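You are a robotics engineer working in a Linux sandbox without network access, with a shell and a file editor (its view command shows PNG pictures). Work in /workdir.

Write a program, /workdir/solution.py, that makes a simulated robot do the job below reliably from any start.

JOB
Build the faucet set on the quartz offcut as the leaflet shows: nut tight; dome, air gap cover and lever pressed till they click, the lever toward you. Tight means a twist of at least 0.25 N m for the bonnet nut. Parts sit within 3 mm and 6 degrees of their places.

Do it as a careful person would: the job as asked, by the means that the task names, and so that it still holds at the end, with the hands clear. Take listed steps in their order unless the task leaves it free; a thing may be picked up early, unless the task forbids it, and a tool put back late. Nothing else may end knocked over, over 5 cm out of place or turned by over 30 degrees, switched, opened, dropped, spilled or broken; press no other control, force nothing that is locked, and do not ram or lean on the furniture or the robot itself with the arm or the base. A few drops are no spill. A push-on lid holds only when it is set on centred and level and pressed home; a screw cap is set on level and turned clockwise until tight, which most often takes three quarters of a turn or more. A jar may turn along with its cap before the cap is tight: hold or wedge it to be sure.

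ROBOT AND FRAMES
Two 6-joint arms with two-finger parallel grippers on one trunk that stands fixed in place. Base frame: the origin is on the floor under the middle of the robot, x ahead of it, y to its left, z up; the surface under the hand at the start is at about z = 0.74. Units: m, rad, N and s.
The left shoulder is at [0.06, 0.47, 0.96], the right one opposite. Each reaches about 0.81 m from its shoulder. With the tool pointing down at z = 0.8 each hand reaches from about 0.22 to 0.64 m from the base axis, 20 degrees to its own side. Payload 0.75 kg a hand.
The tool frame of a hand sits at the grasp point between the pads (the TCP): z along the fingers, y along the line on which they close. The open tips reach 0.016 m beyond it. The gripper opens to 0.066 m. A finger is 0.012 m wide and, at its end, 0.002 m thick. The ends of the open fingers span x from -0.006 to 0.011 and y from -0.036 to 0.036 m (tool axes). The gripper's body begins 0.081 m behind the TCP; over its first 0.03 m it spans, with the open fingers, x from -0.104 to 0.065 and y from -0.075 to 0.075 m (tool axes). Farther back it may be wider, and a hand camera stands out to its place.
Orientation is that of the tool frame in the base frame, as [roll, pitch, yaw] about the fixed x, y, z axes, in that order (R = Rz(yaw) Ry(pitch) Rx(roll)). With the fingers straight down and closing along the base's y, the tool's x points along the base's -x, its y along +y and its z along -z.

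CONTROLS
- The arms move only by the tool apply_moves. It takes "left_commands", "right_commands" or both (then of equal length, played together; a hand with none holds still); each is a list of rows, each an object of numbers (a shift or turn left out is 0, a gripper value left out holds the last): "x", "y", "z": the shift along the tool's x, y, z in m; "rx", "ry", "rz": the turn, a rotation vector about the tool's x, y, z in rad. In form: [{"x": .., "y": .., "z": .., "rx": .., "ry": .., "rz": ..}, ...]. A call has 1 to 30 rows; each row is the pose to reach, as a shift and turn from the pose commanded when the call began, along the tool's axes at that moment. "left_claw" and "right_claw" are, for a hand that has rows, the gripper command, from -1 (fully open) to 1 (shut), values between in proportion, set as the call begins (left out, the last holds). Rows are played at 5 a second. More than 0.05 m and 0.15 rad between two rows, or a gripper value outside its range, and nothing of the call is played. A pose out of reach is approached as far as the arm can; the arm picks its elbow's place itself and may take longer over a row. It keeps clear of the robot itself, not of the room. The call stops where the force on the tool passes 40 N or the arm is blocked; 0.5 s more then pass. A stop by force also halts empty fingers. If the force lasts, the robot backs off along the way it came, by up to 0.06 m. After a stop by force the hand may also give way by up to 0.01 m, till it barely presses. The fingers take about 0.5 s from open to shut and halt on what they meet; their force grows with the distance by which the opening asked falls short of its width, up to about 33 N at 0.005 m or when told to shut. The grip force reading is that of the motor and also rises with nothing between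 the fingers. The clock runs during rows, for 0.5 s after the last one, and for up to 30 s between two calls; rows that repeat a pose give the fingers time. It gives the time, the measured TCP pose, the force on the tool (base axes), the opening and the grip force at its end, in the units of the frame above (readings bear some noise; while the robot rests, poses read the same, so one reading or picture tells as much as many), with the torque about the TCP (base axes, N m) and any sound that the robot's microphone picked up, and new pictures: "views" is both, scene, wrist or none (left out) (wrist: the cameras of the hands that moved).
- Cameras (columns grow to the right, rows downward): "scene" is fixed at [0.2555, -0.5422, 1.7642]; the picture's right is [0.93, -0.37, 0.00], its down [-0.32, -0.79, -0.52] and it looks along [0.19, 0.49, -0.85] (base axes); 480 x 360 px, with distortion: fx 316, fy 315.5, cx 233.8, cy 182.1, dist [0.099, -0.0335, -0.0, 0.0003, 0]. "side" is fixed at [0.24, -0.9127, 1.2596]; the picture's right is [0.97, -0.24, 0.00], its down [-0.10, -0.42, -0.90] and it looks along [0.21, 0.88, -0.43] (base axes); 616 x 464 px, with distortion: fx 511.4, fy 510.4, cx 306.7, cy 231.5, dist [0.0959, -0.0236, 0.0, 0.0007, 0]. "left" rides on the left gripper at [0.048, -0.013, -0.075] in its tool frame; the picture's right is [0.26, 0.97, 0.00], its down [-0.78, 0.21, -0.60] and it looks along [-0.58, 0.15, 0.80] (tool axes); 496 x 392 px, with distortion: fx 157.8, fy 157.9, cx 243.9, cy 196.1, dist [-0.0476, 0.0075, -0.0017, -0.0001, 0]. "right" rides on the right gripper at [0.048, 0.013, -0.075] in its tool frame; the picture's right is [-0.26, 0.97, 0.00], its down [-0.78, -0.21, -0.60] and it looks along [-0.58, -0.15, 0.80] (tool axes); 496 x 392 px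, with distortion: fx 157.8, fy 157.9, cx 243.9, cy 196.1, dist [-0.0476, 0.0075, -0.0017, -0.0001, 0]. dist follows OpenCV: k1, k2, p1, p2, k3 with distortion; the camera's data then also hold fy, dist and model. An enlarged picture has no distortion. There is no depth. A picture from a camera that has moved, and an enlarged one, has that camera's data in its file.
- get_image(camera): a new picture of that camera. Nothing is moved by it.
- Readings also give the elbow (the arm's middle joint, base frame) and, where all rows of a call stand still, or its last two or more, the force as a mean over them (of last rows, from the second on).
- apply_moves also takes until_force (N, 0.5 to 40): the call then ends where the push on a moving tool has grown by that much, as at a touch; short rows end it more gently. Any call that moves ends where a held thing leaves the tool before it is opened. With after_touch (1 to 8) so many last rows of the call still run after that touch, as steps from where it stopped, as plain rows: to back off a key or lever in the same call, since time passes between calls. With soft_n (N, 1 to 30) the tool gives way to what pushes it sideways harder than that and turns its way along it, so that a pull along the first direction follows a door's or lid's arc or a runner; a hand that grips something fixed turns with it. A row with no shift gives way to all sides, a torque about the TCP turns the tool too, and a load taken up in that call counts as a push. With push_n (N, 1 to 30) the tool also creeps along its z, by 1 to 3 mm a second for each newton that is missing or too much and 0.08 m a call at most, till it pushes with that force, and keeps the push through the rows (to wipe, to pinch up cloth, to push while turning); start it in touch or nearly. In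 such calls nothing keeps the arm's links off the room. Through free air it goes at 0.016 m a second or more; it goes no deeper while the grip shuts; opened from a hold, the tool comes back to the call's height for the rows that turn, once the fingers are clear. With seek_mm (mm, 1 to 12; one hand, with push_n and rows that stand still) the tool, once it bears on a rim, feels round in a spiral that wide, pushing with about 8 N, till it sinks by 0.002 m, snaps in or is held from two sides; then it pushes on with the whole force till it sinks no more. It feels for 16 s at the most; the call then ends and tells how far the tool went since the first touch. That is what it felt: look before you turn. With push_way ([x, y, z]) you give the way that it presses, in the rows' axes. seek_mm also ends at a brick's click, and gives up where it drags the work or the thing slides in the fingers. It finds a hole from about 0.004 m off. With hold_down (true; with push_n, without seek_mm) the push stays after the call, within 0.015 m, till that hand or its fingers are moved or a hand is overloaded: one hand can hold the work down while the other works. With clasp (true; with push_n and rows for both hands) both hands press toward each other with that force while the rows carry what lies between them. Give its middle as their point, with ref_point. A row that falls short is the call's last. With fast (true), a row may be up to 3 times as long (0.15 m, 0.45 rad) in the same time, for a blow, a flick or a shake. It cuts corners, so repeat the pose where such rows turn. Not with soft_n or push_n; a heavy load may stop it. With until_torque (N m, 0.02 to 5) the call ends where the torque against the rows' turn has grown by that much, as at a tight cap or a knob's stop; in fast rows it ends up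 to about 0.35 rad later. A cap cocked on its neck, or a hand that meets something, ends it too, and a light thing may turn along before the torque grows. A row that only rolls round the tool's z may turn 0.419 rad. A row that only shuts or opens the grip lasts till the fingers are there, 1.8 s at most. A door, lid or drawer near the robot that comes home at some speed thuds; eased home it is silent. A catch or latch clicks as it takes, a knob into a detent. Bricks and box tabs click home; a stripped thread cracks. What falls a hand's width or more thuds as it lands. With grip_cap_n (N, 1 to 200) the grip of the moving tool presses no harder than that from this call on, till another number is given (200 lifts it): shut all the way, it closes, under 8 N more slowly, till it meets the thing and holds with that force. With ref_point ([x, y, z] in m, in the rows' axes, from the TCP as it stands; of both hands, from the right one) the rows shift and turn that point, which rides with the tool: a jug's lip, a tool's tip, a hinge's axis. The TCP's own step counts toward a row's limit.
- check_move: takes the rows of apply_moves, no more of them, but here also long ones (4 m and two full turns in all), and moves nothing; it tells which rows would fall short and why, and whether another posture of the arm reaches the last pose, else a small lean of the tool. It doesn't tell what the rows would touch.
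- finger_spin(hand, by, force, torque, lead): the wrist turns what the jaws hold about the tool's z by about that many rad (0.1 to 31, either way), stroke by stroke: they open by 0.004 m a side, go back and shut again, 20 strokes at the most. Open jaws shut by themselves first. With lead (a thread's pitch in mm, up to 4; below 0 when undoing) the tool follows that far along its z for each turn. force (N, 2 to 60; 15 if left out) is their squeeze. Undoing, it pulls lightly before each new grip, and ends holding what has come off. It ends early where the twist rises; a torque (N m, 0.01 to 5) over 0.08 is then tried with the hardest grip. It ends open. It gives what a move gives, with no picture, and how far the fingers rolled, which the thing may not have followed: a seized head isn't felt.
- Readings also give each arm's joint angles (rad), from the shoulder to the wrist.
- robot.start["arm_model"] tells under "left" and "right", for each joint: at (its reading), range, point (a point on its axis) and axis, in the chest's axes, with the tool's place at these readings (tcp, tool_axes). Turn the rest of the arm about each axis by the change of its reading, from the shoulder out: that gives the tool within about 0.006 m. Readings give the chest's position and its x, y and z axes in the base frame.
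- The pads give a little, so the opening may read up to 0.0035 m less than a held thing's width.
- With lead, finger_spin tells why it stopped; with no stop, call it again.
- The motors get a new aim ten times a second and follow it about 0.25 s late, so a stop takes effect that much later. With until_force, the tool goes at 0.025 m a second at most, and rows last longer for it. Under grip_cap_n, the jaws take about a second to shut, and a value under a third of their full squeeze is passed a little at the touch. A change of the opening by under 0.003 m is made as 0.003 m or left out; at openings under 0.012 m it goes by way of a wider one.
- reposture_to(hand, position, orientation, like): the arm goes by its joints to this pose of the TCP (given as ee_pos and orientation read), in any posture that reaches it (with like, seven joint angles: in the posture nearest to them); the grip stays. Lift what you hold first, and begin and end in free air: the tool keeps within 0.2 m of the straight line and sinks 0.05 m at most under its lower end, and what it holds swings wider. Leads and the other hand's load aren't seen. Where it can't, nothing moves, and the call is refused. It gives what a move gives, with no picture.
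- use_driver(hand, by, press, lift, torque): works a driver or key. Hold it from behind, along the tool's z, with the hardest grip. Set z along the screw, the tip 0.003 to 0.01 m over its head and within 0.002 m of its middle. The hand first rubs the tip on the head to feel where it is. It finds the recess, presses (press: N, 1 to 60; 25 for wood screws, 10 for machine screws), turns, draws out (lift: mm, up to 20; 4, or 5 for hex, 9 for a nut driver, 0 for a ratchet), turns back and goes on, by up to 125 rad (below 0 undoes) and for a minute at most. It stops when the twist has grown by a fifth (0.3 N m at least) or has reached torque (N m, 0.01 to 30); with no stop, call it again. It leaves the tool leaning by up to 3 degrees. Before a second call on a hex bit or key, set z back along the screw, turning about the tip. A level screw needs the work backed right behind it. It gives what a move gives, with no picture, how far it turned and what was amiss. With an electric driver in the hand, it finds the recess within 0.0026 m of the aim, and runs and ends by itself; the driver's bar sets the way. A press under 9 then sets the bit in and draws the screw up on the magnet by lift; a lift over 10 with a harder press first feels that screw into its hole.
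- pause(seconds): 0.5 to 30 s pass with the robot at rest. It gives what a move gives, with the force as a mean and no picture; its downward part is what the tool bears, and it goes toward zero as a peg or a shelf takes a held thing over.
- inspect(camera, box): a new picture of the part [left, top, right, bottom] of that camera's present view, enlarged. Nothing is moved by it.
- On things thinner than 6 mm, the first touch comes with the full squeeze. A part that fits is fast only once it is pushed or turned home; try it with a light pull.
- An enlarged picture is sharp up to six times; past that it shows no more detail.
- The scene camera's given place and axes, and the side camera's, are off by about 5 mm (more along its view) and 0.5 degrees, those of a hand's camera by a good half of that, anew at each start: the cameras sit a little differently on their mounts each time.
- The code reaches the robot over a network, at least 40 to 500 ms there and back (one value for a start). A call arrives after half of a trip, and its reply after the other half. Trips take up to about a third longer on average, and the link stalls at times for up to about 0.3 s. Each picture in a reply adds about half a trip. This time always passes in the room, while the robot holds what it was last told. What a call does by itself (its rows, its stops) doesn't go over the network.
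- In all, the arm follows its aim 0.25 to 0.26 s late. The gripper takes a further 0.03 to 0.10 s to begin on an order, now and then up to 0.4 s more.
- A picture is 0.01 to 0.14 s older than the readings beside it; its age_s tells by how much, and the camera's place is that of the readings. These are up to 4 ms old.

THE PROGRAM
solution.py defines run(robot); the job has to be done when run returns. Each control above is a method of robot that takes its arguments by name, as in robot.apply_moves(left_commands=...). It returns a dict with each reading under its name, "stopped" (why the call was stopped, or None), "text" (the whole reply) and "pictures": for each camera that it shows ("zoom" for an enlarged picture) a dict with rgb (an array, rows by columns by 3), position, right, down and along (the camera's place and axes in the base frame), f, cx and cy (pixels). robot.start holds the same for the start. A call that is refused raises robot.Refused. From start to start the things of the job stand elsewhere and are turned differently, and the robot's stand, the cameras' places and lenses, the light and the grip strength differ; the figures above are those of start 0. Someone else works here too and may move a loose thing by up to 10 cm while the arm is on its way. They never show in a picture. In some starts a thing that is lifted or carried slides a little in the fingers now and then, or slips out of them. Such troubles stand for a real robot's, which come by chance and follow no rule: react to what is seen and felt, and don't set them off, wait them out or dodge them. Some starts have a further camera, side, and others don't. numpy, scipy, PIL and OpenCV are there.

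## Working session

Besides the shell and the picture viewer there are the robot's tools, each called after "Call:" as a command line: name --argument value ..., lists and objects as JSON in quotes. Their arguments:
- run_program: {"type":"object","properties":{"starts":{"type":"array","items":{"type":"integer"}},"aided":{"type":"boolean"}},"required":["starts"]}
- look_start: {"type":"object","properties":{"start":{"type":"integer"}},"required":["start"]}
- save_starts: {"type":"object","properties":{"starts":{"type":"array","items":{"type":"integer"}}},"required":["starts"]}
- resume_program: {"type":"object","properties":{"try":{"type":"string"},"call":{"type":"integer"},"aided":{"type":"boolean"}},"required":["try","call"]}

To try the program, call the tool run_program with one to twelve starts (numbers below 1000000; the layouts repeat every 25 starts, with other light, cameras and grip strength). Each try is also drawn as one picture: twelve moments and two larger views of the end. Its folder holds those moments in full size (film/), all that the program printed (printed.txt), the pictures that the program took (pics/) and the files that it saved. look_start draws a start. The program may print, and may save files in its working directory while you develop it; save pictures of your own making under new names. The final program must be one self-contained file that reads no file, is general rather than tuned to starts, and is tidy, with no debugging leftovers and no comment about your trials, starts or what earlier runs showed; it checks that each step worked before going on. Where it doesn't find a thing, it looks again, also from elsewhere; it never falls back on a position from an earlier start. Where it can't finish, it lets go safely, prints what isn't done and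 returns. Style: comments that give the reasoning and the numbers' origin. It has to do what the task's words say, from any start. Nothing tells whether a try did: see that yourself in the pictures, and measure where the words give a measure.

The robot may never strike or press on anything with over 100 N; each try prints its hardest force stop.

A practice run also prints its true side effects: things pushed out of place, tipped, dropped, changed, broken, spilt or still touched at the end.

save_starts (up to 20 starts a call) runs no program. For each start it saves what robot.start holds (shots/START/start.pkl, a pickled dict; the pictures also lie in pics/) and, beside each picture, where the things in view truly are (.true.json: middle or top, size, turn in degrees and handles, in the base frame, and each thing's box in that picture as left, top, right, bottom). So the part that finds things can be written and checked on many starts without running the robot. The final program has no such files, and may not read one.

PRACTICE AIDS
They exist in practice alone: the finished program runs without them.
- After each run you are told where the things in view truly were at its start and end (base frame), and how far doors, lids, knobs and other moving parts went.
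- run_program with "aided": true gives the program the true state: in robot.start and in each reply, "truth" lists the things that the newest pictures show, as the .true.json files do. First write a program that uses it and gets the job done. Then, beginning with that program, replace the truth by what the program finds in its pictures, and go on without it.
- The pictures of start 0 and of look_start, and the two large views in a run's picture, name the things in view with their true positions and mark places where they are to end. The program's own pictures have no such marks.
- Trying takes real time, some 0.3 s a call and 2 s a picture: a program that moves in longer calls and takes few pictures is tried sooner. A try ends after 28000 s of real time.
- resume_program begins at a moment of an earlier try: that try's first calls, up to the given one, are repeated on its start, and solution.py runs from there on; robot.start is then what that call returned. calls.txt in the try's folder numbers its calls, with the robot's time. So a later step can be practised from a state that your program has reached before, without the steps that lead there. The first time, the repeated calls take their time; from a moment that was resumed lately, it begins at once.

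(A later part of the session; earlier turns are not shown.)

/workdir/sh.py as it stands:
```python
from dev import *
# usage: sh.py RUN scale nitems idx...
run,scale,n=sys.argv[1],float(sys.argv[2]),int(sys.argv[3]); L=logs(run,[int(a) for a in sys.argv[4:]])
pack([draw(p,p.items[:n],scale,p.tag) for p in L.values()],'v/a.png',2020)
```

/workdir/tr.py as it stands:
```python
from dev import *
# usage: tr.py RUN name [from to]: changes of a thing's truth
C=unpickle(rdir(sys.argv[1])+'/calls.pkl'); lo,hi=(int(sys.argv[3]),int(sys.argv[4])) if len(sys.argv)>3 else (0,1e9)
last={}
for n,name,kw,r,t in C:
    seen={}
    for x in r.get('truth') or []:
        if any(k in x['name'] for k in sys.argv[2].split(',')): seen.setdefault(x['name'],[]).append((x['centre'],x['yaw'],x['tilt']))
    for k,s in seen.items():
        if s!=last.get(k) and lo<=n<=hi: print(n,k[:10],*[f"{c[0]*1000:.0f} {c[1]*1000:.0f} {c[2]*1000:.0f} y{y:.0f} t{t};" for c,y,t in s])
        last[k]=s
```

View /workdir/v/a1.png

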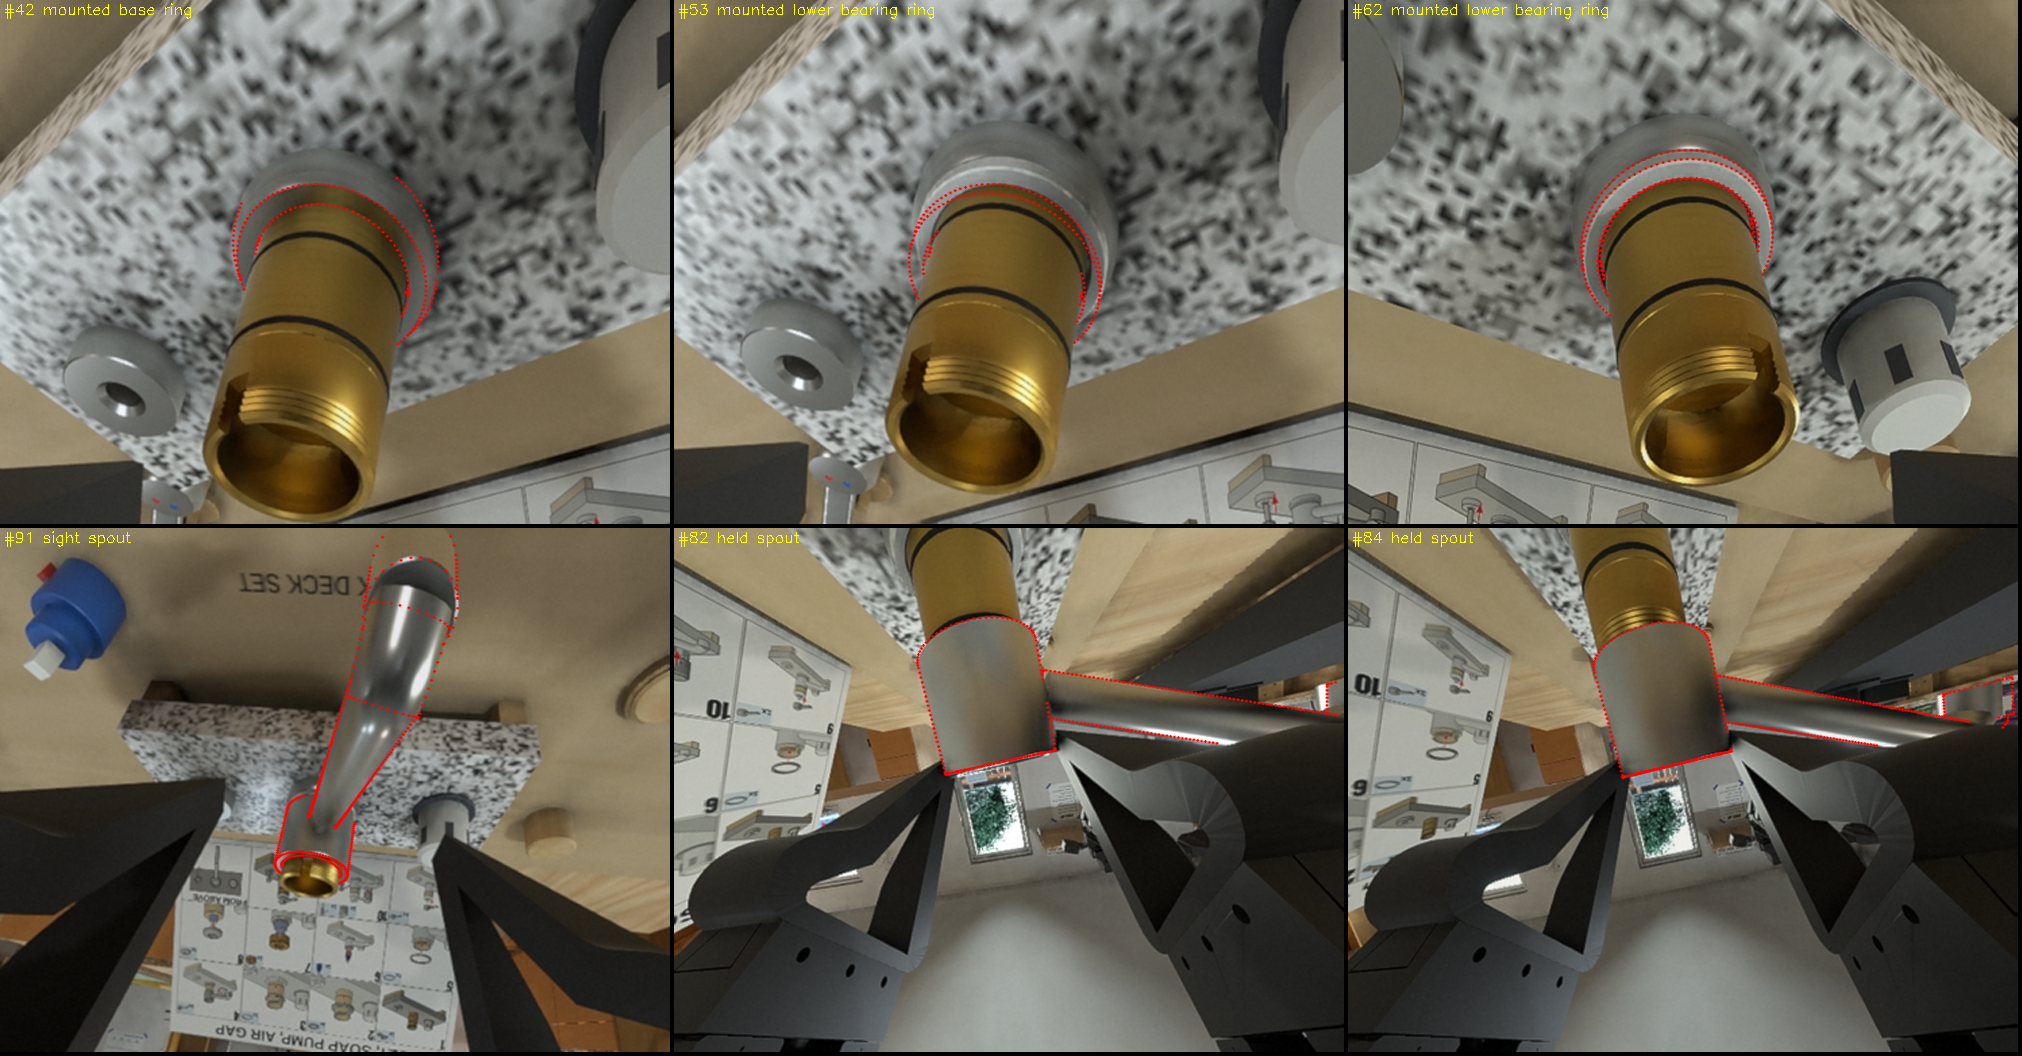

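View /workdir/v/a.png

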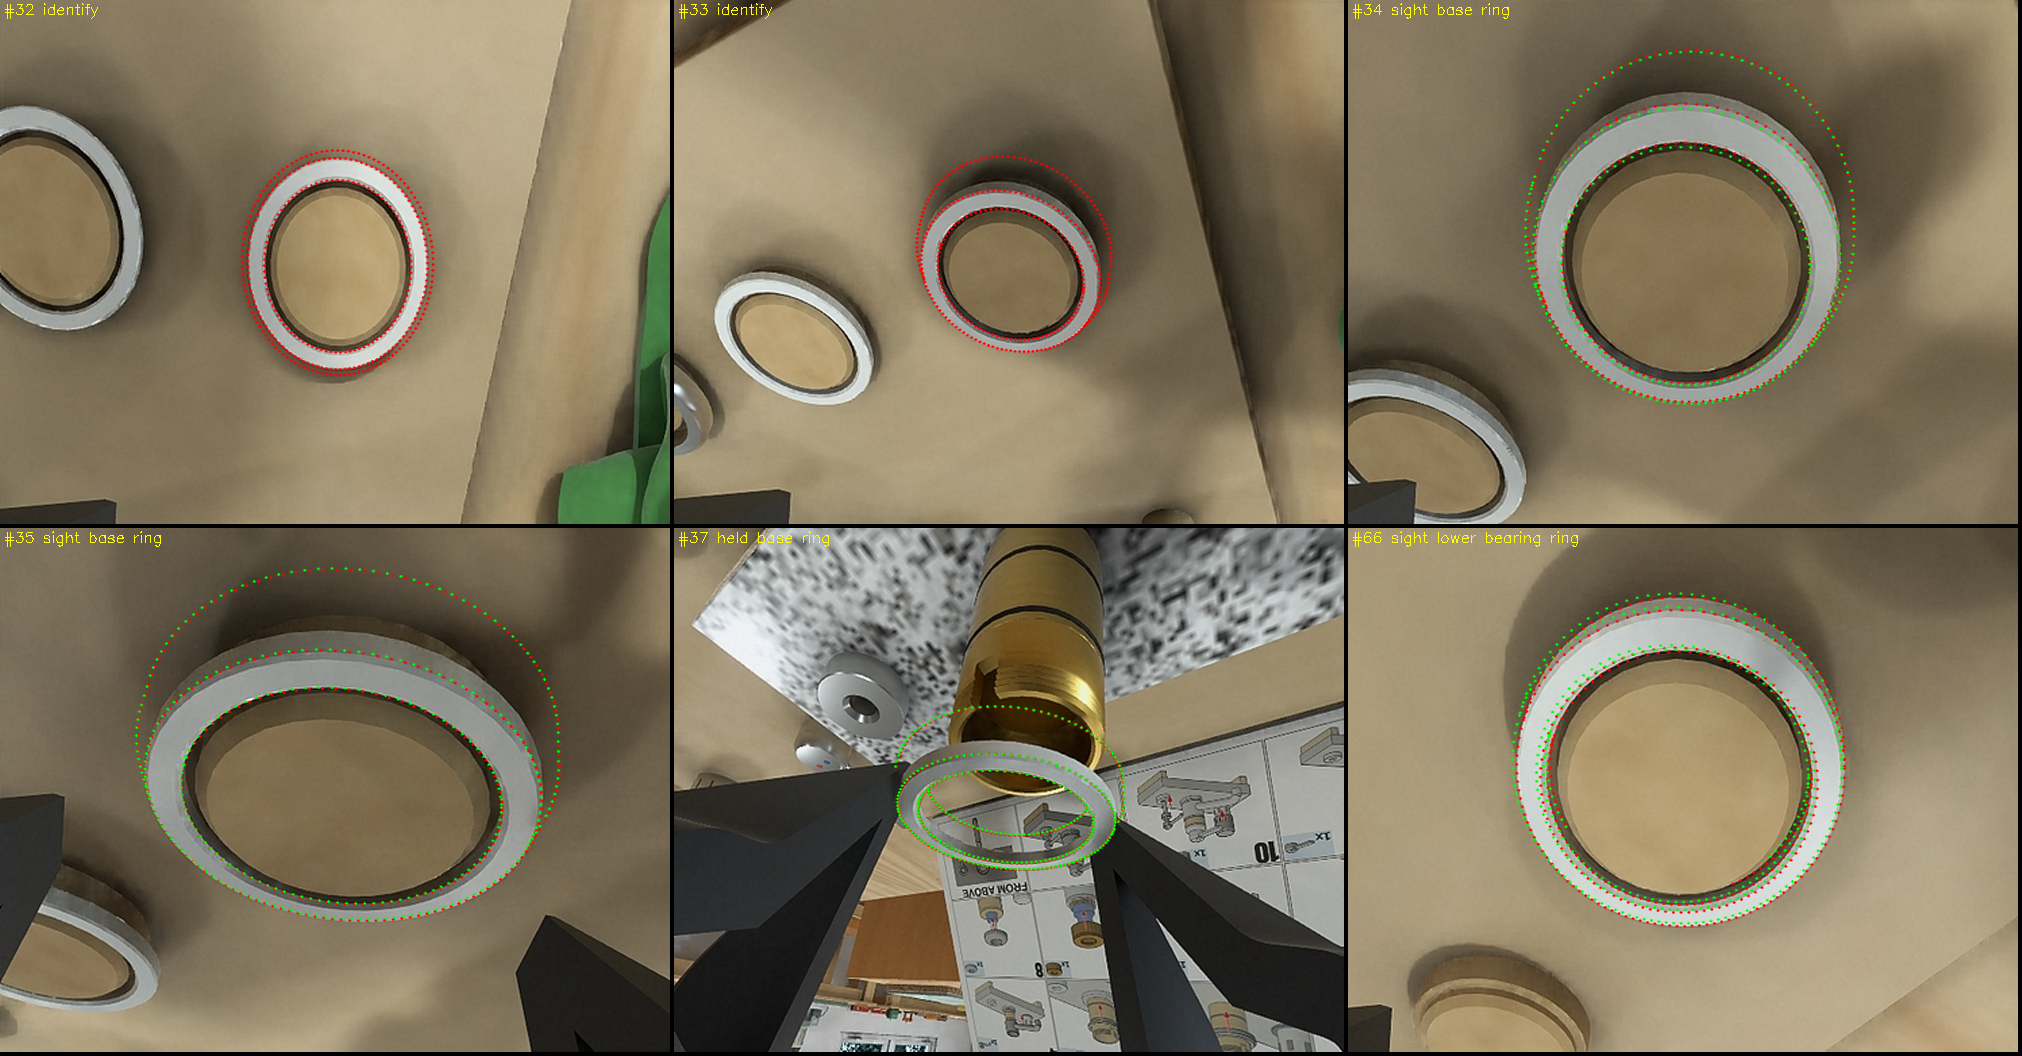

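```bash
cd /workdir && timeout 200 python sh.py 015_start128 1.35 2 71 72 73 74 76 78 && python tr.py 015_start128 spout 180 205 | tr '\n' '|'; for s in 141 134; do echo; echo == $s; cut -c1-170 runs/015_start$s/notes.txt | grep -v "identify\|calibrate\|press N" | sed -n '/CHECKPOINT done1/,$p' | sed 's/ F=.*//' | head -90; done
```

```text
180 swivel spo 318 -14 790 y166 t15;|181 swivel spo 318 -13 790 y166 t15;|182 swivel spo 318 -17 767 y166 t15;|183 swivel spo 321 -20 766 y166 t16;|196 swivel spo 322 -20 766 y166 t16;|197 swivel spo 323 -20 766 y166 t16;|198 swivel spo 320 -24 808 y166 t18;|199 swivel spo 321 -25 808 y165 t18;|200 swivel spo 440 -13 928 y-96 t7;|201 swivel spo 440 -13 929 y-96 t7;|203 swivel spo 438 -16 926 y-94 t8;|204 swivel spo 438 -17 930 y-94 t8;|205 swivel spo 439 -17 929 y-94 t8;|
== 141
[164] CHECKPOINT done1 clock=338.20 cpu=87.16 MB=284
[169]    found shape=SPOUT like=1.10 next=[-0.20 0.24 -0.55 -0.09] T=[129.2 269.7 -31.9  18.  -99.9]
[169]    plan legs=[(left  68 70 [0.00 0.00] -119 1.90 3.40)]
[169]    plan legs=[(left  43 46 [-205.00 30.00] -90 1.10 0.60) (right  26 21 [0.00 0.00] 0 0.40 0.50)]
[171] #64 sight spout support=0.46 like=1.25 off=[-0.9  0.8 -1.5 42.7 23.3  8.3]
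[173] #65 sight spout support=0.44 like=1.22 off=[-0.1 -0.1 -0.1  2.1  2.5 -0.3]
[176] at grasp off=[1.1 0.3 0.6 0.2 0.2 6.4]
[177] gripped width=53.20 wanted=54.00 force=32.80
[179] #66 held spout support=0.43 tries=10 off=[ -2.    0.1   3.    7.9 -72.2   6.3] w=53.20
[179]    plan legs=[(left  39 42 [-228.00 33.00] -105 0.00 0.60) (right  26 21 [0.00 0.00] 0 0.40 0.50)]
[181] #67 held spout support=0.46 tries=10 off=[ -0.4  -0.4  -0.5   6.7 -14.2  -1.4] w=53.20
[183] put off=[ 0.2  0.5 -1.7  3.9  4.4 -0.4]
[189]    found shape=SPOUT like=1.17 next=[-0.12 0.17 0.12 -1.21 -0.73] T=[-207.2  121.2  -44.2   15.5 -104.4]
[189]    plan legs=[(right  25 21 [0.00 0.00] 0 0.70 0.50)]
[192] #70 sight spout support=0.57 like=1.29 off=[ -0.1  -2.8   1.6  -7.1 -33.6  -0.8]
[194] #71 sight spout support=0.59 like=1.28 off=[-0.3  0.1 -0.  -4.  -0.7 -2.6]
[200] at grasp off=[ 0.2 -1.   0.2 -4.2 -0.9 -2.2]
[201] gripped width=53.20 wanted=54.00 force=32.70
[203] #72 held spout support=0.62 tries=1 off=[ -1.2  -0.9   0.4  -3.2  61.8 -22.7] w=53.20
[203]    plan legs=[(right  27 25 [0.00 0.00] 0 0.00 0.60)]
[204]    -> stopped=stopped in row 4 (right hand): the held thing left the tool; the commanded pose is now the measured one heard=None
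[204] TROUBLE what=stopped in row 4 (right hand): the held thing left the tool; the commanded pose is now the measured one
[210]    found shape=SPOUT like=1.11 next=[-1.75 0.48 0.09] T=[-186.5   81.4  -49.9   89.7  -85.4]
[210]    plan legs=[(right  8 90 [0.00 0.00] -119 2.10 8.40)]
[210]    plan legs=[(right  8 90 [0.00 0.00] -119 2.10 8.40)]
[212] #75 sight spout support=0.40 like=1.13 off=[  1.1   0.   -4.   36.6 -29.8   9.3]
[214] #76 sight spout support=0.39 like=1.17 off=[-0.8 -0.1  0.7  4.  19.4 -3.7]
[216] at grasp off=[ 0.6  0.3  0.5  4.   1.2 -2.3]
[217] gripped width=51.40 wanted=54.00 force=33.10
[219] #77 held spout support=0.48 tries=10 off=[ 0.4  1.  -2.5 12.3  8.7  9.5] w=51.40
[219]    plan legs=[(right  10 90 [0.00 0.00] -119 0.00 8.50)]
[219]    plan legs=[(right  10 90 [0.00 0.00] -119 0.00 8.50)]
[221] #78 held spout support=0.49 tries=10 off=[ -0.4  -0.    0.7   0.6 -12.1  -3. ] w=51.40
[221] #79 seat spout support=(0.48 167) slab=[ 0.   0.7 -1.   2.7  2.4  0.1]
[221]    pose T=[  -0.3   -2.9   82.    -0.7   -1.  -120.3]
[225] settled ok=False off=[-0.8 -2.  -3.6 -8.6  4.6 -7.6]
[226] down z=76.00 off=[ 0.4  0.7 -3.7 -1.6  8.7  1.5]
[227] down z=72.00 off=[ 0.4 -0.2 -5.  -3.5 10.3  0.7]
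[228] down z=68.00 off=[-0.2 -0.3 -3.7 -4.1  4.9 -2.1]
[229] #80 held spout support=0.51 tries=1 off=[  0.   -0.1   0.3   2.4 -12.5  -2.6] w=51.40
[229] #81 seat spout support=(0.52 145) slab=[-0.8  1.3  1.2 14.2  1.7 -0.7]
[229]    pose T=[   1.5   -1.2   62.5   -0.3   -1.7 -120.2]
[230] down z=56.76 off=[ 0.2 -0.5 -2.3 -5.6  1.8  2. ]
[231] down z=45.52 off=[ 0.2 -0.3 -1.2 -1.4 -1.6 -3.7]
[232] down z=34.28 off=[-0.1  0.  -1.5 -3.6  1.6  0.6]
[233] down z=23.04 off=[ 0.2 -0.2 -2.  -1.9  6.1  0.9]
[234] down z=11.80 off=[-0.1 -0.1  2.1 -2.5 -6.3 -4.8]
[242] #82 seat spout support=(0.49 384) slab=[ 1.  -0.6 -0.1 -1.4  1.4  2.9]
[242] #83 mounted spout support=[0.44 0.44]
[242]    pose T=[  -1.5   -1.5   13.7   -3.3   -1.2 -120.2]
[242] swivel arm=right turn=115.45
[244] #84 sight spout support=0.45 like=1.07 off=[-2.   0.6 -0.4 -5.5 33.8  8. ]
[246] #85 sight spout support=0.45 like=1.02 off=[ -0.1  -0.   -0.7  -7.4  11.7 -16.2]
[248] at grasp off=[ 0.3  0.2  0.1  0.8  5.8 -6. ]
[249] gripped width=53.60 wanted=54.00 force=9.80
[255] #86 seat spout support=(0.48 379) slab=[-0.3  0.1  0.4 -1.6  1.  -0.7]
[255] #87 mounted spout support=[0.29 0.30]
[255]    pose T=[ 0.8  0.8 12.8 -1.8  2.5 -7.6]
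[255] swivel arm=right turn=7.62
[257] #88 sight spout support=0.26 like=0.43 off=[  0.2  -3.3  -1.7   6.3 -10.1 -35.3]
[257] TROUBLE what=the spout isn't where it was
[261] #89 seat spout support=(0.47 376) slab=[-0.2 -0.3  0.1 -0.6  3.2  1.1]
[261] #90 mounted spout support=[0.30 0.31]
[261]    pose T=[ 1.   0.9 11.5 -2.1  3.  -7.7]
[261] swivel arm=right turn=7.75
[263] #91 sight spout support=0.27 like=0.53 off=[  0.9  -0.1   1.7   9.4 -13.7 -12.7]
[263] TROUBLE what=the spout isn't where it was
[267] #92 seat spout support=(0.49 379) slab=[-0.1 -0.1  0.  -0.3  3.9 -0.2]
[267] #93 mounted spout support=[0.28 0.28]
[267]    pose T=[ 1.3  1.  10.5 -2.5  3.1 -8.1]
[267] swivel arm=right turn=8.15
[269] #94 sight spout support=0.29 like=0.60 off=[  2.6  -0.6   2.6   2.1 -35.9  -0. ]
[269] TROUBLE what=the spout isn't where it was
[273] #95 seat spout support=(0.47 380) slab=[-0.3  0.   0.2 -2.5  2.1 -1.6]
[273] #96 mounted spout support=[0.29 0.30]
[273]    pose T=[-1.  -0.6 10.7 -3.8  4.9 -8.2]
[273] TROUBLE what=the spout isn't home
[275]    plan legs=[(right  33 37 [0.00 0.00] 0 0.90 0.50)]
[277] #97 sight spout support=0.22 like=0.57 off=[ -0.4   0.8  -5.7 -58.5  -8.8  19.3]
[277] TROUBLE what=the spout isn't where it was
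[279]    plan legs=[(right  53 58 [0.00 0.00] 0 1.20 0.70)]
[281] #98 sight spout support=0.21 like=0.55 off=[  3.7   7.3  -2.4  50.5 -87.2 -13.5]
[281] TROUBLE what=the spout isn't where it was
[283]    plan legs=[(right  41 44 [0.00 0.00] 0 1.20 0.80)]
[285] #99 sight spout support=0.44 like=1.15 off=[-19.    5.7 -18.6  63.7 227.   86.8]
[287] #100 sight spout support=0.44 like=1.10 off=[  11.4   -3.5   17.6   49.7 -201.2   16.7]
[291] at grasp off=[1.1 0.2 0.4 1.5 1.6 1. ]
[292] gripped width=54.90 wanted=54.00 force=32.60
[294] #101 held spout support=0.50 tries=1 off=[ 3.3  0.8  2.8 15.4 66.6 -4.9] w=54.60
[294]    plan legs=[(right  46 41 [0.00 0.00] 0 0.00 0.90)]

== 134
[159] CHECKPOINT done1 clock=357.00 cpu=88.60 MB=279
[164]    found shape=SPOUT like=1.24 next=[-0.42 -0.11 -0.10 -0.38] T=[103.9 360.8 -35.8  19.9 165.8]
[164]    plan legs=[(left  49 58 [0.00 0.00] 59 15.90 21.20)]
[164]    plan legs=[(left makeshift 11 16 [-205.00 170.00] 90 1.50 1.40) (right  26 21 [0.00 0.00] 0 0.70 0.50)]
[166] #62 sight spout support=0.51 like=1.17 off=[ 0.3  0.3 -0.8 11.6 -5.8 15.6]
[168] #63 sight spout support=0.48 like=1.20 off=[ 0.2 -0.1 -0.  -2.3 11.6 -1.4]
[174] at grasp off=[-0.5 -0.3  1.2  1.2  1.3  0.8]
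[175] gripped width=20.20 wanted=20.00 force=33.20
[176]    -> stopped=stopped in row 9 (left hand): the held thing left the tool; the commanded pose is now the measured one heard=None
[176] TROUBLE what=stopped in row 9 (left hand): the held thing left the tool; the commanded pose is now the measured one
[182]    found shape=SPOUT like=1.25 next=[-0.18 -0.19 -0.84] T=[100.  355.8 -34.2  19.2 165.1]
[182]    plan legs=[(left  49 58 [0.00 0.00] 59 16.00 21.20)]
[182]    plan legs=[(left makeshift 29 33 [-228.00 167.00] 105 2.90 1.00) (right  21 15 [0.00 0.00] 0 0.80 0.90)]
[184] #66 sight spout support=0.51 like=1.20 off=[  0.2   1.3  -1.4   5.8   6.9 -18.3]
[186] #67 sight spout support=0.51 like=1.27 off=[-0.3 -0.5  1.  -3.3  3.3  2.8]
[193] at grasp off=[ 0.5 -1.3  1.8 -1.5 -0.5  5.7]
[194] gripped width=20.30 wanted=20.00 force=33.10
[196] #68 held spout support=0.47 tries=10 off=[ -0.1  -1.4   1.1 -23.2  -1.7 -15.2] w=20.30
[196]    plan legs=[(left makeshift 28 32 [-205.00 170.00] 90 0.00 1.40) (right  26 21 [0.00 0.00] 0 0.70 0.50)]
[198] #69 held spout support=0.53 tries=1 off=[-0.8 -0.9 -3.1 15.1 43.4 -7.6] w=20.30
[200] put off=[-0.1 -1.   0.2 -3.5  2.   4.7]
[206]    found shape=SPOUT like=1.26 next=[0.19 -0.16 -0.06 -0.55] T=[-204.8   79.5  -42.9   16.3   91.4]
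[206]    plan legs=[(right  27 21 [0.00 0.00] 0 1.00 0.50)]
[209] #72 sight spout support=0.56 like=1.37 off=[ -0.2  -0.4  -2.5 -15.9   1.7  11.6]
[211] #73 sight spout support=0.56 like=1.37 off=[-0.1 -0.1  0.7 -1.5  0.4 -1.2]
[215] at grasp off=[-0.6  0.7  0.9  3.3  0.2  0.1]
[216] gripped width=53.10 wanted=54.00 force=32.90
[218] #74 held spout support=0.61 tries=1 off=[ -0.9   0.3  -0.5  -0.6 -21.3   4.7] w=53.10
[218]    plan legs=[(right  26 20 [0.00 0.00] 0 0.00 0.60)]
[220] #75 held spout support=0.55 tries=1 off=[ 0.1  0.   0.1 -0.4  7.9  0.5] w=53.10
[220] #76 seat spout support=(0.54 211) slab=[  0.2  -3.7  -0.4 -19.   -3.7   0.1]
[220]    pose T=[-0.5 -0.8 81.2 -0.1  0.4 -0. ]
[224] settled ok=False off=[-1.9  0.7 -1.5 -3.1  1.5  4.1]
[225] down z=76.00 off=[-1.1  0.3 -8.2 -0.1 -3.3 -0.7]
[226] down z=72.00 off=[-0.8  0.4 -4.  -3.1  3.4 -2.1]
[227] down z=68.00 off=[-0.9  0.4 -5.5 -0.1 -0.5  0.4]
[228] #77 held spout support=0.55 tries=1 off=[ -3.1  -0.5   1.3  13.7 -81.5   8.3] w=53.10
[228] #78 seat spout support=(0.47 259) slab=[  0.4  -1.6  -0.5 -13.5 -13.4   0.1]
[228]    pose T=[ 0.3  4.  62.8  5.4  0.2 -0.7]
[229] down z=56.76 off=[ 0.   1.1 -0.3  5.9 -6.1 -1.9]
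[230] down z=45.52 off=[ 0.1  2.3  0.8 10.9 -9.7 -2.3]
[231] down z=34.28 off=[  0.5   2.9   1.3   9.  -17.2  -3.3]
[232] down z=23.04 off=[  0.2   3.3  -0.8   7.  -12.5  -1.4]
[233] down z=11.80 off=[  0.6   3.3   1.8   8.9 -12.5  -1.4]
[241] #79 seat spout support=(0.43 382) slab=[ 0.8  2.6  0.4 -2.2  0.9 -0.5]
[241] #80 mounted spout support=[0.39 0.40]
[241]    pose T=[ 0.6 -1.1 10.9 -3.   0.2  0.4]
[241] CHECKPOINT done2 clock=517.30 cpu=105.28 MB=279
[246]    found shape=BEARING_RING like=1.60 next=[] T=[-74.4 384.9 -45.8   0.8 121.9]
[246]    plan legs=[(left  57 58 [0.00 0.00] 29 1.30 1.20)]
[248] #83 sight upper bearing ring support=0.71 like=1.51 off=[ 0.4  0.2  0.   7.4 -5.9 14.7]
[250] #84 sight upper bearing ring support=0.65 like=1.34 off=[  0.7  -0.1   0.2   0.2  -4.5 -26.6]
[254] at grasp off=[ 0.1  0.1 -1.1  0.7  9.8  3.2]
[255] gripped width=52.30 wanted=54.00 force=33.30
[257] #85 held upper bearing ring support=0.56 tries=1 off=[ -1.8  -0.1  -0.8 -23.6 -11.2  36.1] w=52.30
[257]    plan legs=[(left  57 57 [0.00 0.00] 29 0.00 1.20)]
[259] #86 held upper bearing ring support=0.47 tries=10 off=[  0.2  -0.1  -0.5   0.2 -12.9   1.3] w=50.70
[259] #87 seat upper bearing ring support=(0.51 303) slab=[-0.5  0.1  0.1 -0.2  4.7  2. ]
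[259]    pose T=[-0.1 -3.2 89.  -1.  -1.1 29.6]
[263] settled ok=False off=[ 0.  -0.2  1.3  1.3  0.3 -2.5]
[264] down z=76.00 off=[ 0.1  0.7 -1.9  0.8 -0.8  1.7]
[265] down z=72.00 off=[ 0.5 -1.   2.4 -1.8 -3.7 -3.4]
[266] down z=68.00 off=[  1.2  -1.5   6.1  -5.9 -10.7  -0.9]
[267] #88 held upper bearing ring support=0.53 tries=3 off=[-10.8   0.3   9.    2.7  50.2  -1. ] w=50.70
[267] #89 seat upper bearing ring support=(0.36 214) slab=[-3.9  6.4  3.8 15.8 23.8 16.2]
[267]    pose T=[  9.6 -18.4  75.6   1.   -0.7  28.8]
[267] TROUBLE what=the upper bearing ring has shifted in the fingers
[270] #90 held upper bearing ring support=0.57 tries=1 off=[ 0.7  0.2 -0.4 -4.1  5.1 -2.8] w=50.70
[270]    plan legs=[(left  56 59 [0.00 0.00] 59 0.00 0.80)]
[272] #91 held upper bearing ring support=0.52 tries=1 off=[ -1.5  -0.2   5.5  19.3   8.4 -16.9] w=50.90
[272] #92 seat upper bearing ring support=(0.47 223) slab=[  1.6  -5.2  -0.3   3.1   5.5 -11.3]
[272]    pose T=[ 2.   4.1 86.1 -0.3  1.3 60.5]
[276] settled ok=False off=[-1.3 -0.  -1.8  0.2  6.2 -2.3]
[277] down z=76.00 off=[  0.5  -2.2   5.  -13.   -4.   -2.3]
[278] #93 held upper bearing ring support=0.52 tries=1 off=[-2.2 -0.9  3.8 16.6  0.1  7.3] w=50.90
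[278] #94 seat upper bearing ring support=(0.38 197) slab=[ 4.9 -1.3 -1.6  7.  34.1 -8.3]
[278]    pose T=[-4.2 -3.4 83.1 -2.2 -1.3 59.3]
[278] TROUBLE what=the upper bearing ring has shifted in the fingers
[281] #95 held upper bearing ring support=0.63 tries=1 off=[-0.6 -0.2  1.1  5.7  2.6 -0.5] w=50.90
[281] TROUBLE what=no grip brings the upper bearing ring to its seat
[284] #96 held upper bearing ring support=0.54 tries=1 off=[ -3.1   0.5   5.2 -10.6 -11.6  -5.3] w=50.90
[284] TROUBLE what=no grip brings the upper bearing ring to its seat
[287] #97 held upper bearing ring support=0.60 tries=1 off=[ 0.4 -0.3  0.3  7.5 14.3  1.6] w=50.90
[287] TROUBLE what=no grip brings the upper bearing ring to its seat
[290] #98 held upper bearing ring support=0.57 tries=1 off=[-0.2 -0.6  0.9 14.1  1.4  2.2] w=50.90
[290] TROUBLE what=no grip brings the upper bearing ring to its seat
[293] #99 held upper bearing ring support=0.52 tries=1 off=[ 3.3 -1.5 -6.5 32.7 30.5  7.2] w=50.90
[293] TROUBLE what=no grip brings the upper bearing ring to its seat
[296] #100 held upper bearing ring support=0.58 tries=1 off=[  0.5  -0.    0.1  -3.8 -28.9   6. ] w=50.90
[296] TROUBLE what=no grip brings the upper bearing ring to its seat
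```

View /workdir/v/a.png

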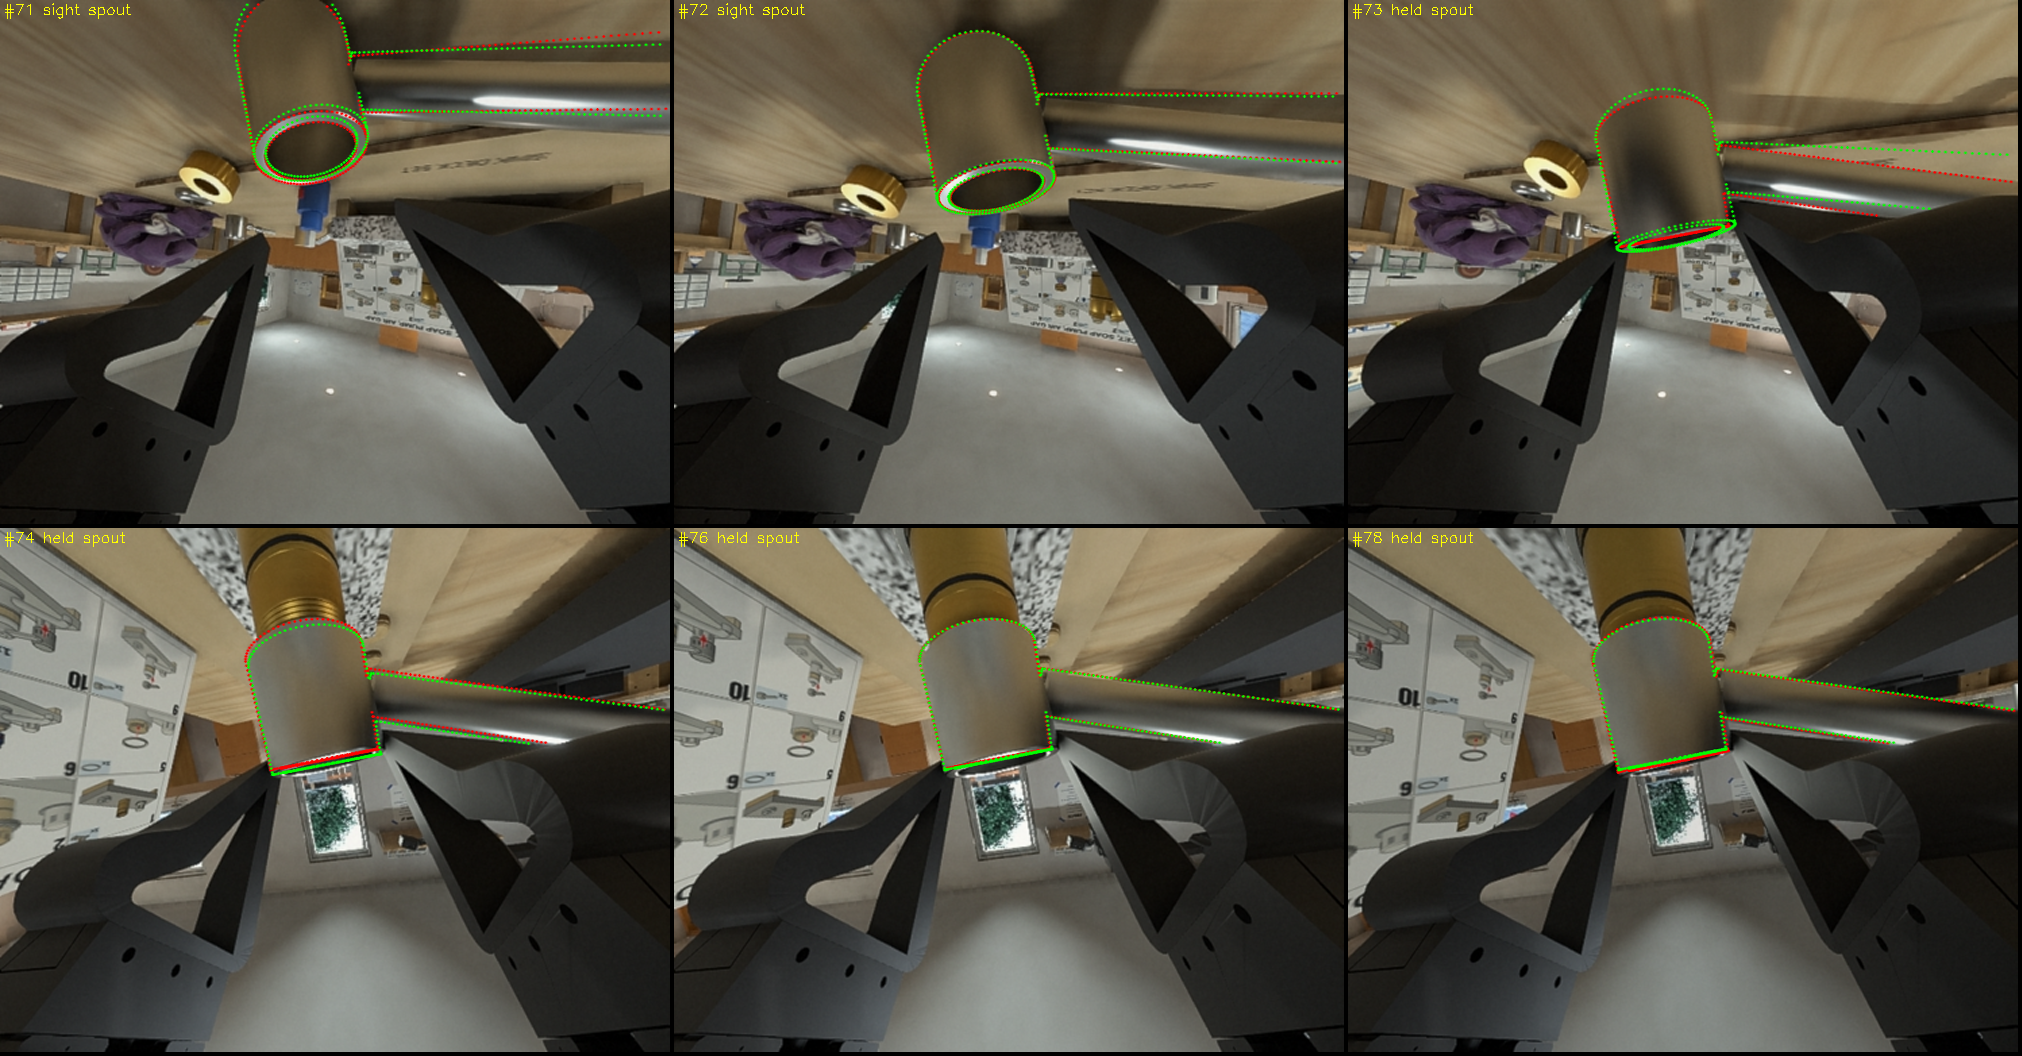

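```bash
cd /workdir && python tr.py 015_start134 bearing,quartz 256 282 | tr '\n' '|'; timeout 200 python sh.py 015_start134 1.35 2 76 87 89 92 && cp v/a.png v/a1.png; for s in 138 144; do echo; echo == $s; cut -c1-170 runs/015_start$s/notes.txt | grep -v "identify\|calibrate" | sed -n '/CHECKPOINT done3/,$p' | sed 's/ F=.*//' | head -64; done; python tr.py 015_start138 quartz | tr '\n' '|'
```

```text
256 bearing ri 525 -115 819 y5 t0; 448 274 791 y-91 t3;|258 bearing ri 525 -115 819 y5 t0; 524 -118 898 y165 t1;|260 bearing ri 525 -115 819 y5 t0; 524 -114 885 y166 t1;|261 bearing ri 525 -115 819 y5 t0; 523 -114 885 y166 t1;|262 bearing ri 525 -115 819 y5 t0; 524 -113 888 y166 t1;|263 bearing ri 525 -115 819 y5 t0; 524 -116 892 y165 t0;|264 bearing ri 525 -115 819 y5 t0; 524 -115 884 y166 t0;|265 bearing ri 525 -115 819 y5 t0; 524 -116 884 y166 t0;|266 bearing ri 525 -115 819 y5 t0; 525 -117 884 y166 t1;|269 bearing ri 525 -115 819 y5 t0; 525 -116 888 y166 t3;|271 bearing ri 525 -115 819 y5 t0; 511 -103 892 y-163 t1;|273 bearing ri 525 -115 819 y5 t0; 511 -106 888 y-164 t1;|274 bearing ri 525 -115 819 y5 t0; 509 -105 885 y-164 t1;|275 bearing ri 525 -115 819 y5 t0; 508 -107 885 y-164 t1;|276 bearing ri 525 -115 819 y5 t0; 507 -107 885 y-164 t1;|277 bearing ri 525 -115 819 y5 t0; 509 -109 887 y-164 t1;|279 bearing ri 525 -115 819 y5 t0; 509 -109 885 y-164 t1;|280 bearing ri 525 -115 819 y5 t0; 509 -108 891 y-164 t1;|282 bearing ri 525 -115 819 y5 t0; 508 -106 885 y-164 t0;|
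== 138
[384] CHECKPOINT done3 clock=679.80 cpu=113.32 MB=301
[389]    found shape=COVER like=1.16 next=[0.23 -0.01 -0.08 -0.06] T=[ 222.5 -268.2  -46.2   87.6  -77.9]
[389] TROUBLE what=no grip brings the air gap cover to its seat
[395]    found shape=COVER like=1.16 next=[0.22 0.02 -0.31 0.02] T=[ 222.  -268.4  -45.2   87.5  -71.3]
[395] TROUBLE what=no grip brings the air gap cover to its seat
[401]    found shape=COVER like=1.16 next=[0.22 0.01 -0.05 -0.30 0.07] T=[ 222.1 -268.3  -45.7   87.6  -65.7]
[401] TROUBLE what=no grip brings the air gap cover to its seat
[407]    found shape=COVER like=1.16 next=[0.25 -0.13 0.09 0.81 -0.32] T=[ 221.7 -269.   -44.8   87.4  -76.9]
[407] TROUBLE what=no grip brings the air gap cover to its seat
[413]    found shape=COVER like=1.17 next=[0.21 0.02 -0.01 -0.14] T=[ 222.  -268.4  -45.1   87.5  -66. ]
[413] TROUBLE what=no grip brings the air gap cover to its seat
[419]    found shape=COVER like=1.16 next=[0.24 -0.04 0.03 -0.36] T=[ 221.4 -268.8  -44.1   87.1  -74. ]
[419] TROUBLE what=no grip brings the air gap cover to its seat
[425]    found shape=COVER like=1.15 next=[0.23 0.10 0.00 -0.04] T=[ 222.6 -268.6  -46.1   87.6  -61. ]
[425] TROUBLE what=no grip brings the air gap cover to its seat
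[431]    found shape=COVER like=1.15 next=[0.21 0.00 -0.04 -0.32 -0.25] T=[ 222.3 -268.4  -45.7   87.6  -82. ]
[431] TROUBLE what=no grip brings the air gap cover to its seat

== 144
[231] CHECKPOINT done3 clock=419.90 cpu=102.12 MB=281
[236]    found shape=COVER like=1.36 next=[0.05 -0.27 -0.29 -0.47 -0.09] T=[  17.7 -368.5  -30.3    1.3   -2.6]
[236]    plan legs=[(right  50 51 [0.00 95.00] -59 0.30 3.40)]
[236]    plan legs=[(right  11 11 [-205.00 80.00] 14 0.00 0.10) (left  21 21 [0.00 95.00] -29 0.10 0.40)]
[238] #84 sight air gap cover support=0.51 like=1.39 off=[-0.7  1.  -0.6 19.3 17.1 45.5]
[240] #85 sight air gap cover support=0.52 like=1.40 off=[ 0.   0.1  0.4 -1.2 -0.1  5.1]
[243] at grasp off=[ 0.2 -0.4 -0.9  1.1 -0.8  0.8]
[244] gripped width=43.80 wanted=45.00 force=32.70
[246] #86 held air gap cover support=0.49 tries=10 off=[ 0.   0.3 -0.1  7.  -4.5 -0.6] w=43.80
[246]    plan legs=[(right  12 11 [-205.00 80.00] 14 0.00 0.10) (left  21 21 [0.00 95.00] -29 0.10 0.40)]
[248] #87 held air gap cover support=0.51 tries=1 off=[ 0.   0.1 -0.1 -1.2 -0.4  0.3] w=43.80
[250] put off=[-1.7 -0.  -1.  -1.1  6.7 -0.6]
[257]    found shape=COVER like=1.45 next=[0.09 -0.22 0.09 -0.17 -0.22] T=[-207.2   81.4  -42.9    1.1   20.4]
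[257]    plan legs=[(left  22 21 [0.00 95.00] -29 0.10 0.40)]
[259] #90 sight air gap cover support=0.60 like=1.43 off=[   0.5    1.3   -1.3   20.6   -4.2 -142.1]
[261] #91 sight air gap cover support=0.54 like=1.38 off=[  -0.     0.3    0.3   -0.3    1.2 -169.6]
[265] at grasp off=[-0.   0.4 -0.8  0.1 -0.3  6.3]
[266] gripped width=43.80 wanted=45.00 force=33.60
[268] #92 held air gap cover support=0.53 tries=1 off=[ 0.8  0.2  0.1 -1.3  2.  11.4] w=43.80
[268]    plan legs=[(left  21 21 [0.00 95.00] -29 0.00 0.50)]
[270] #93 held air gap cover support=0.47 tries=10 off=[-0.2  0.1  0.2  0.8 -3.4  5.8] w=43.80
[270] #94 seat air gap cover support=(0.57 117) slab=[ 0.1  0.1 -0.  -0.   4.7 -1.7]
[270]    pose T=[  2.4   0.6  55.1  -0.   -0.3 -30.2]
[273] settled ok=True off=[-0.7 -0.4 -0.6  5.7 -2.3  2.4]
[274] down z=42.00 off=[-2.  -0.8 -1.7 -2.9  2.8 -7.3]
[275] down z=38.00 off=[ 0.8 -0.4 -0.2 -0.2 -6.8  1.3]
[276] down z=34.00 off=[-0.3  0.3 -2.9  3.  -0.5 -1. ]
[277] #95 held air gap cover support=0.44 tries=10 off=[ 0.2 -0.  -0.   1.6  5.9  3.8] w=43.80
[277] #96 seat air gap cover support=(0.63 182) slab=[-0.3 -0.1 -0.4  2.8  2.8 -2.8]
[277]    pose T=[  0.6   0.2  31.4   0.2   0.1 -30.1]
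[278] down z=23.00 off=[-1.   0.8 -1.4 -3.1  3.4  4.4]
[279] down z=12.00 off=[-1.1  1.5 -1.9  6.1  1.7 -3.8]
[280] down z=1.00 off=[-0.4  1.   0.6  4.2  3.6  0.9]
[281] press N=6.00 z=49.69
[282] press N=12.00 z=49.60
[283] press N=18.00 z=49.71
[284] press N=24.00 z=49.39
[289] #97 seat air gap cover support=(0.53 210) slab=[-0.2  0.1 -0.5  4.   4.6  3.9]
[289] #98 mounted air gap cover support=[0.48 0.48]
[289]    pose T=[  0.3   0.3   1.9  -0.2  -0.3 -34.2]
[291] #99 sight air gap cover support=0.57 like=1.41 off=[-0.1  0.3 -0.1  2.6  7.  -7.9]
[293] #100 sight air gap cover support=0.60 like=1.45 off=[ 0.1 -0.  -0.1  1.3  0.8 79.4]
[296] at grasp off=[ 0.2  0.6 -1.7  6.   1.9 -2.5]
[298] press N=8 z=73.07
[299] press N=16 z=73.18
[300] press N=24 z=72.91
[301]    -> stopped=None heard=snap
[301] press N=30 z=72.16
[305] #101 seat air gap cover support=(0.54 211) slab=[-0.4  0.1 -0.8  4.5  5.5 -0.7]
[305] #102 mounted air gap cover support=[0.49 0.49]
[305]    pose T=[  0.5  -0.3   0.5  -0.5  -0.4 -29.7]
[305] CHECKPOINT done8 clock=541.70 cpu=117.70 MB=281
[310]    found shape=PUMP like=1.14 next=[-0.27 -0.26 -0.11] T=[  65.6 -312.9  -45.    90.7  -63.3]
[310]    plan legs=[(right  21 70 [0.00 -95.00] 105 0.20 3.30)]
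[310]    plan legs=[(right  21 70 [0.00 -95.00] 105 0.20 3.30)]
[313] #105 sight soap pump support=0.33 like=1.14 off=[  0.5   0.2  -2.5  24.6   1.6 -13.8]
[313] TROUBLE what=the soap pump isn't where it was
[319]    found shape=PUMP like=1.14 next=[-0.07 -0.35 -0.57] T=[  66.3 -312.3  -47.5   91.1  -64.7]
[319]    plan legs=[(right  40 51 [0.00 -95.00] 90 1.20 3.40)]
[319]    plan legs=[(right  40 51 [0.00 -95.00] 90 1.20 3.40)]
[322] #108 sight soap pump support=0.34 like=1.13 off=[ 0.3  0.4 -1.8 13.2 -2.8  4.4]
[324] #109 sight soap pump support=0.35 like=1.23 off=[ 0.8  0.3 -1.3 11.2 10.4 -2.8]
[331] at grasp off=[ 1.1 -0.8  1.   1.5 -3.4 -2.7]
[332] gripped width=24.50 wanted=25.80 force=32.40
1 quartz off 525 -15 817 y-90 t0;|262 quartz off 524 -15 817 y-90 t0;|266 quartz off 525 -15 817 y-90 t0;|269 quartz off 524 -15 817 y-90 t0;|275 quartz off 519 -21 817 y-90 t0;|276 quartz off 518 -22 817 y-90 t0;|
```

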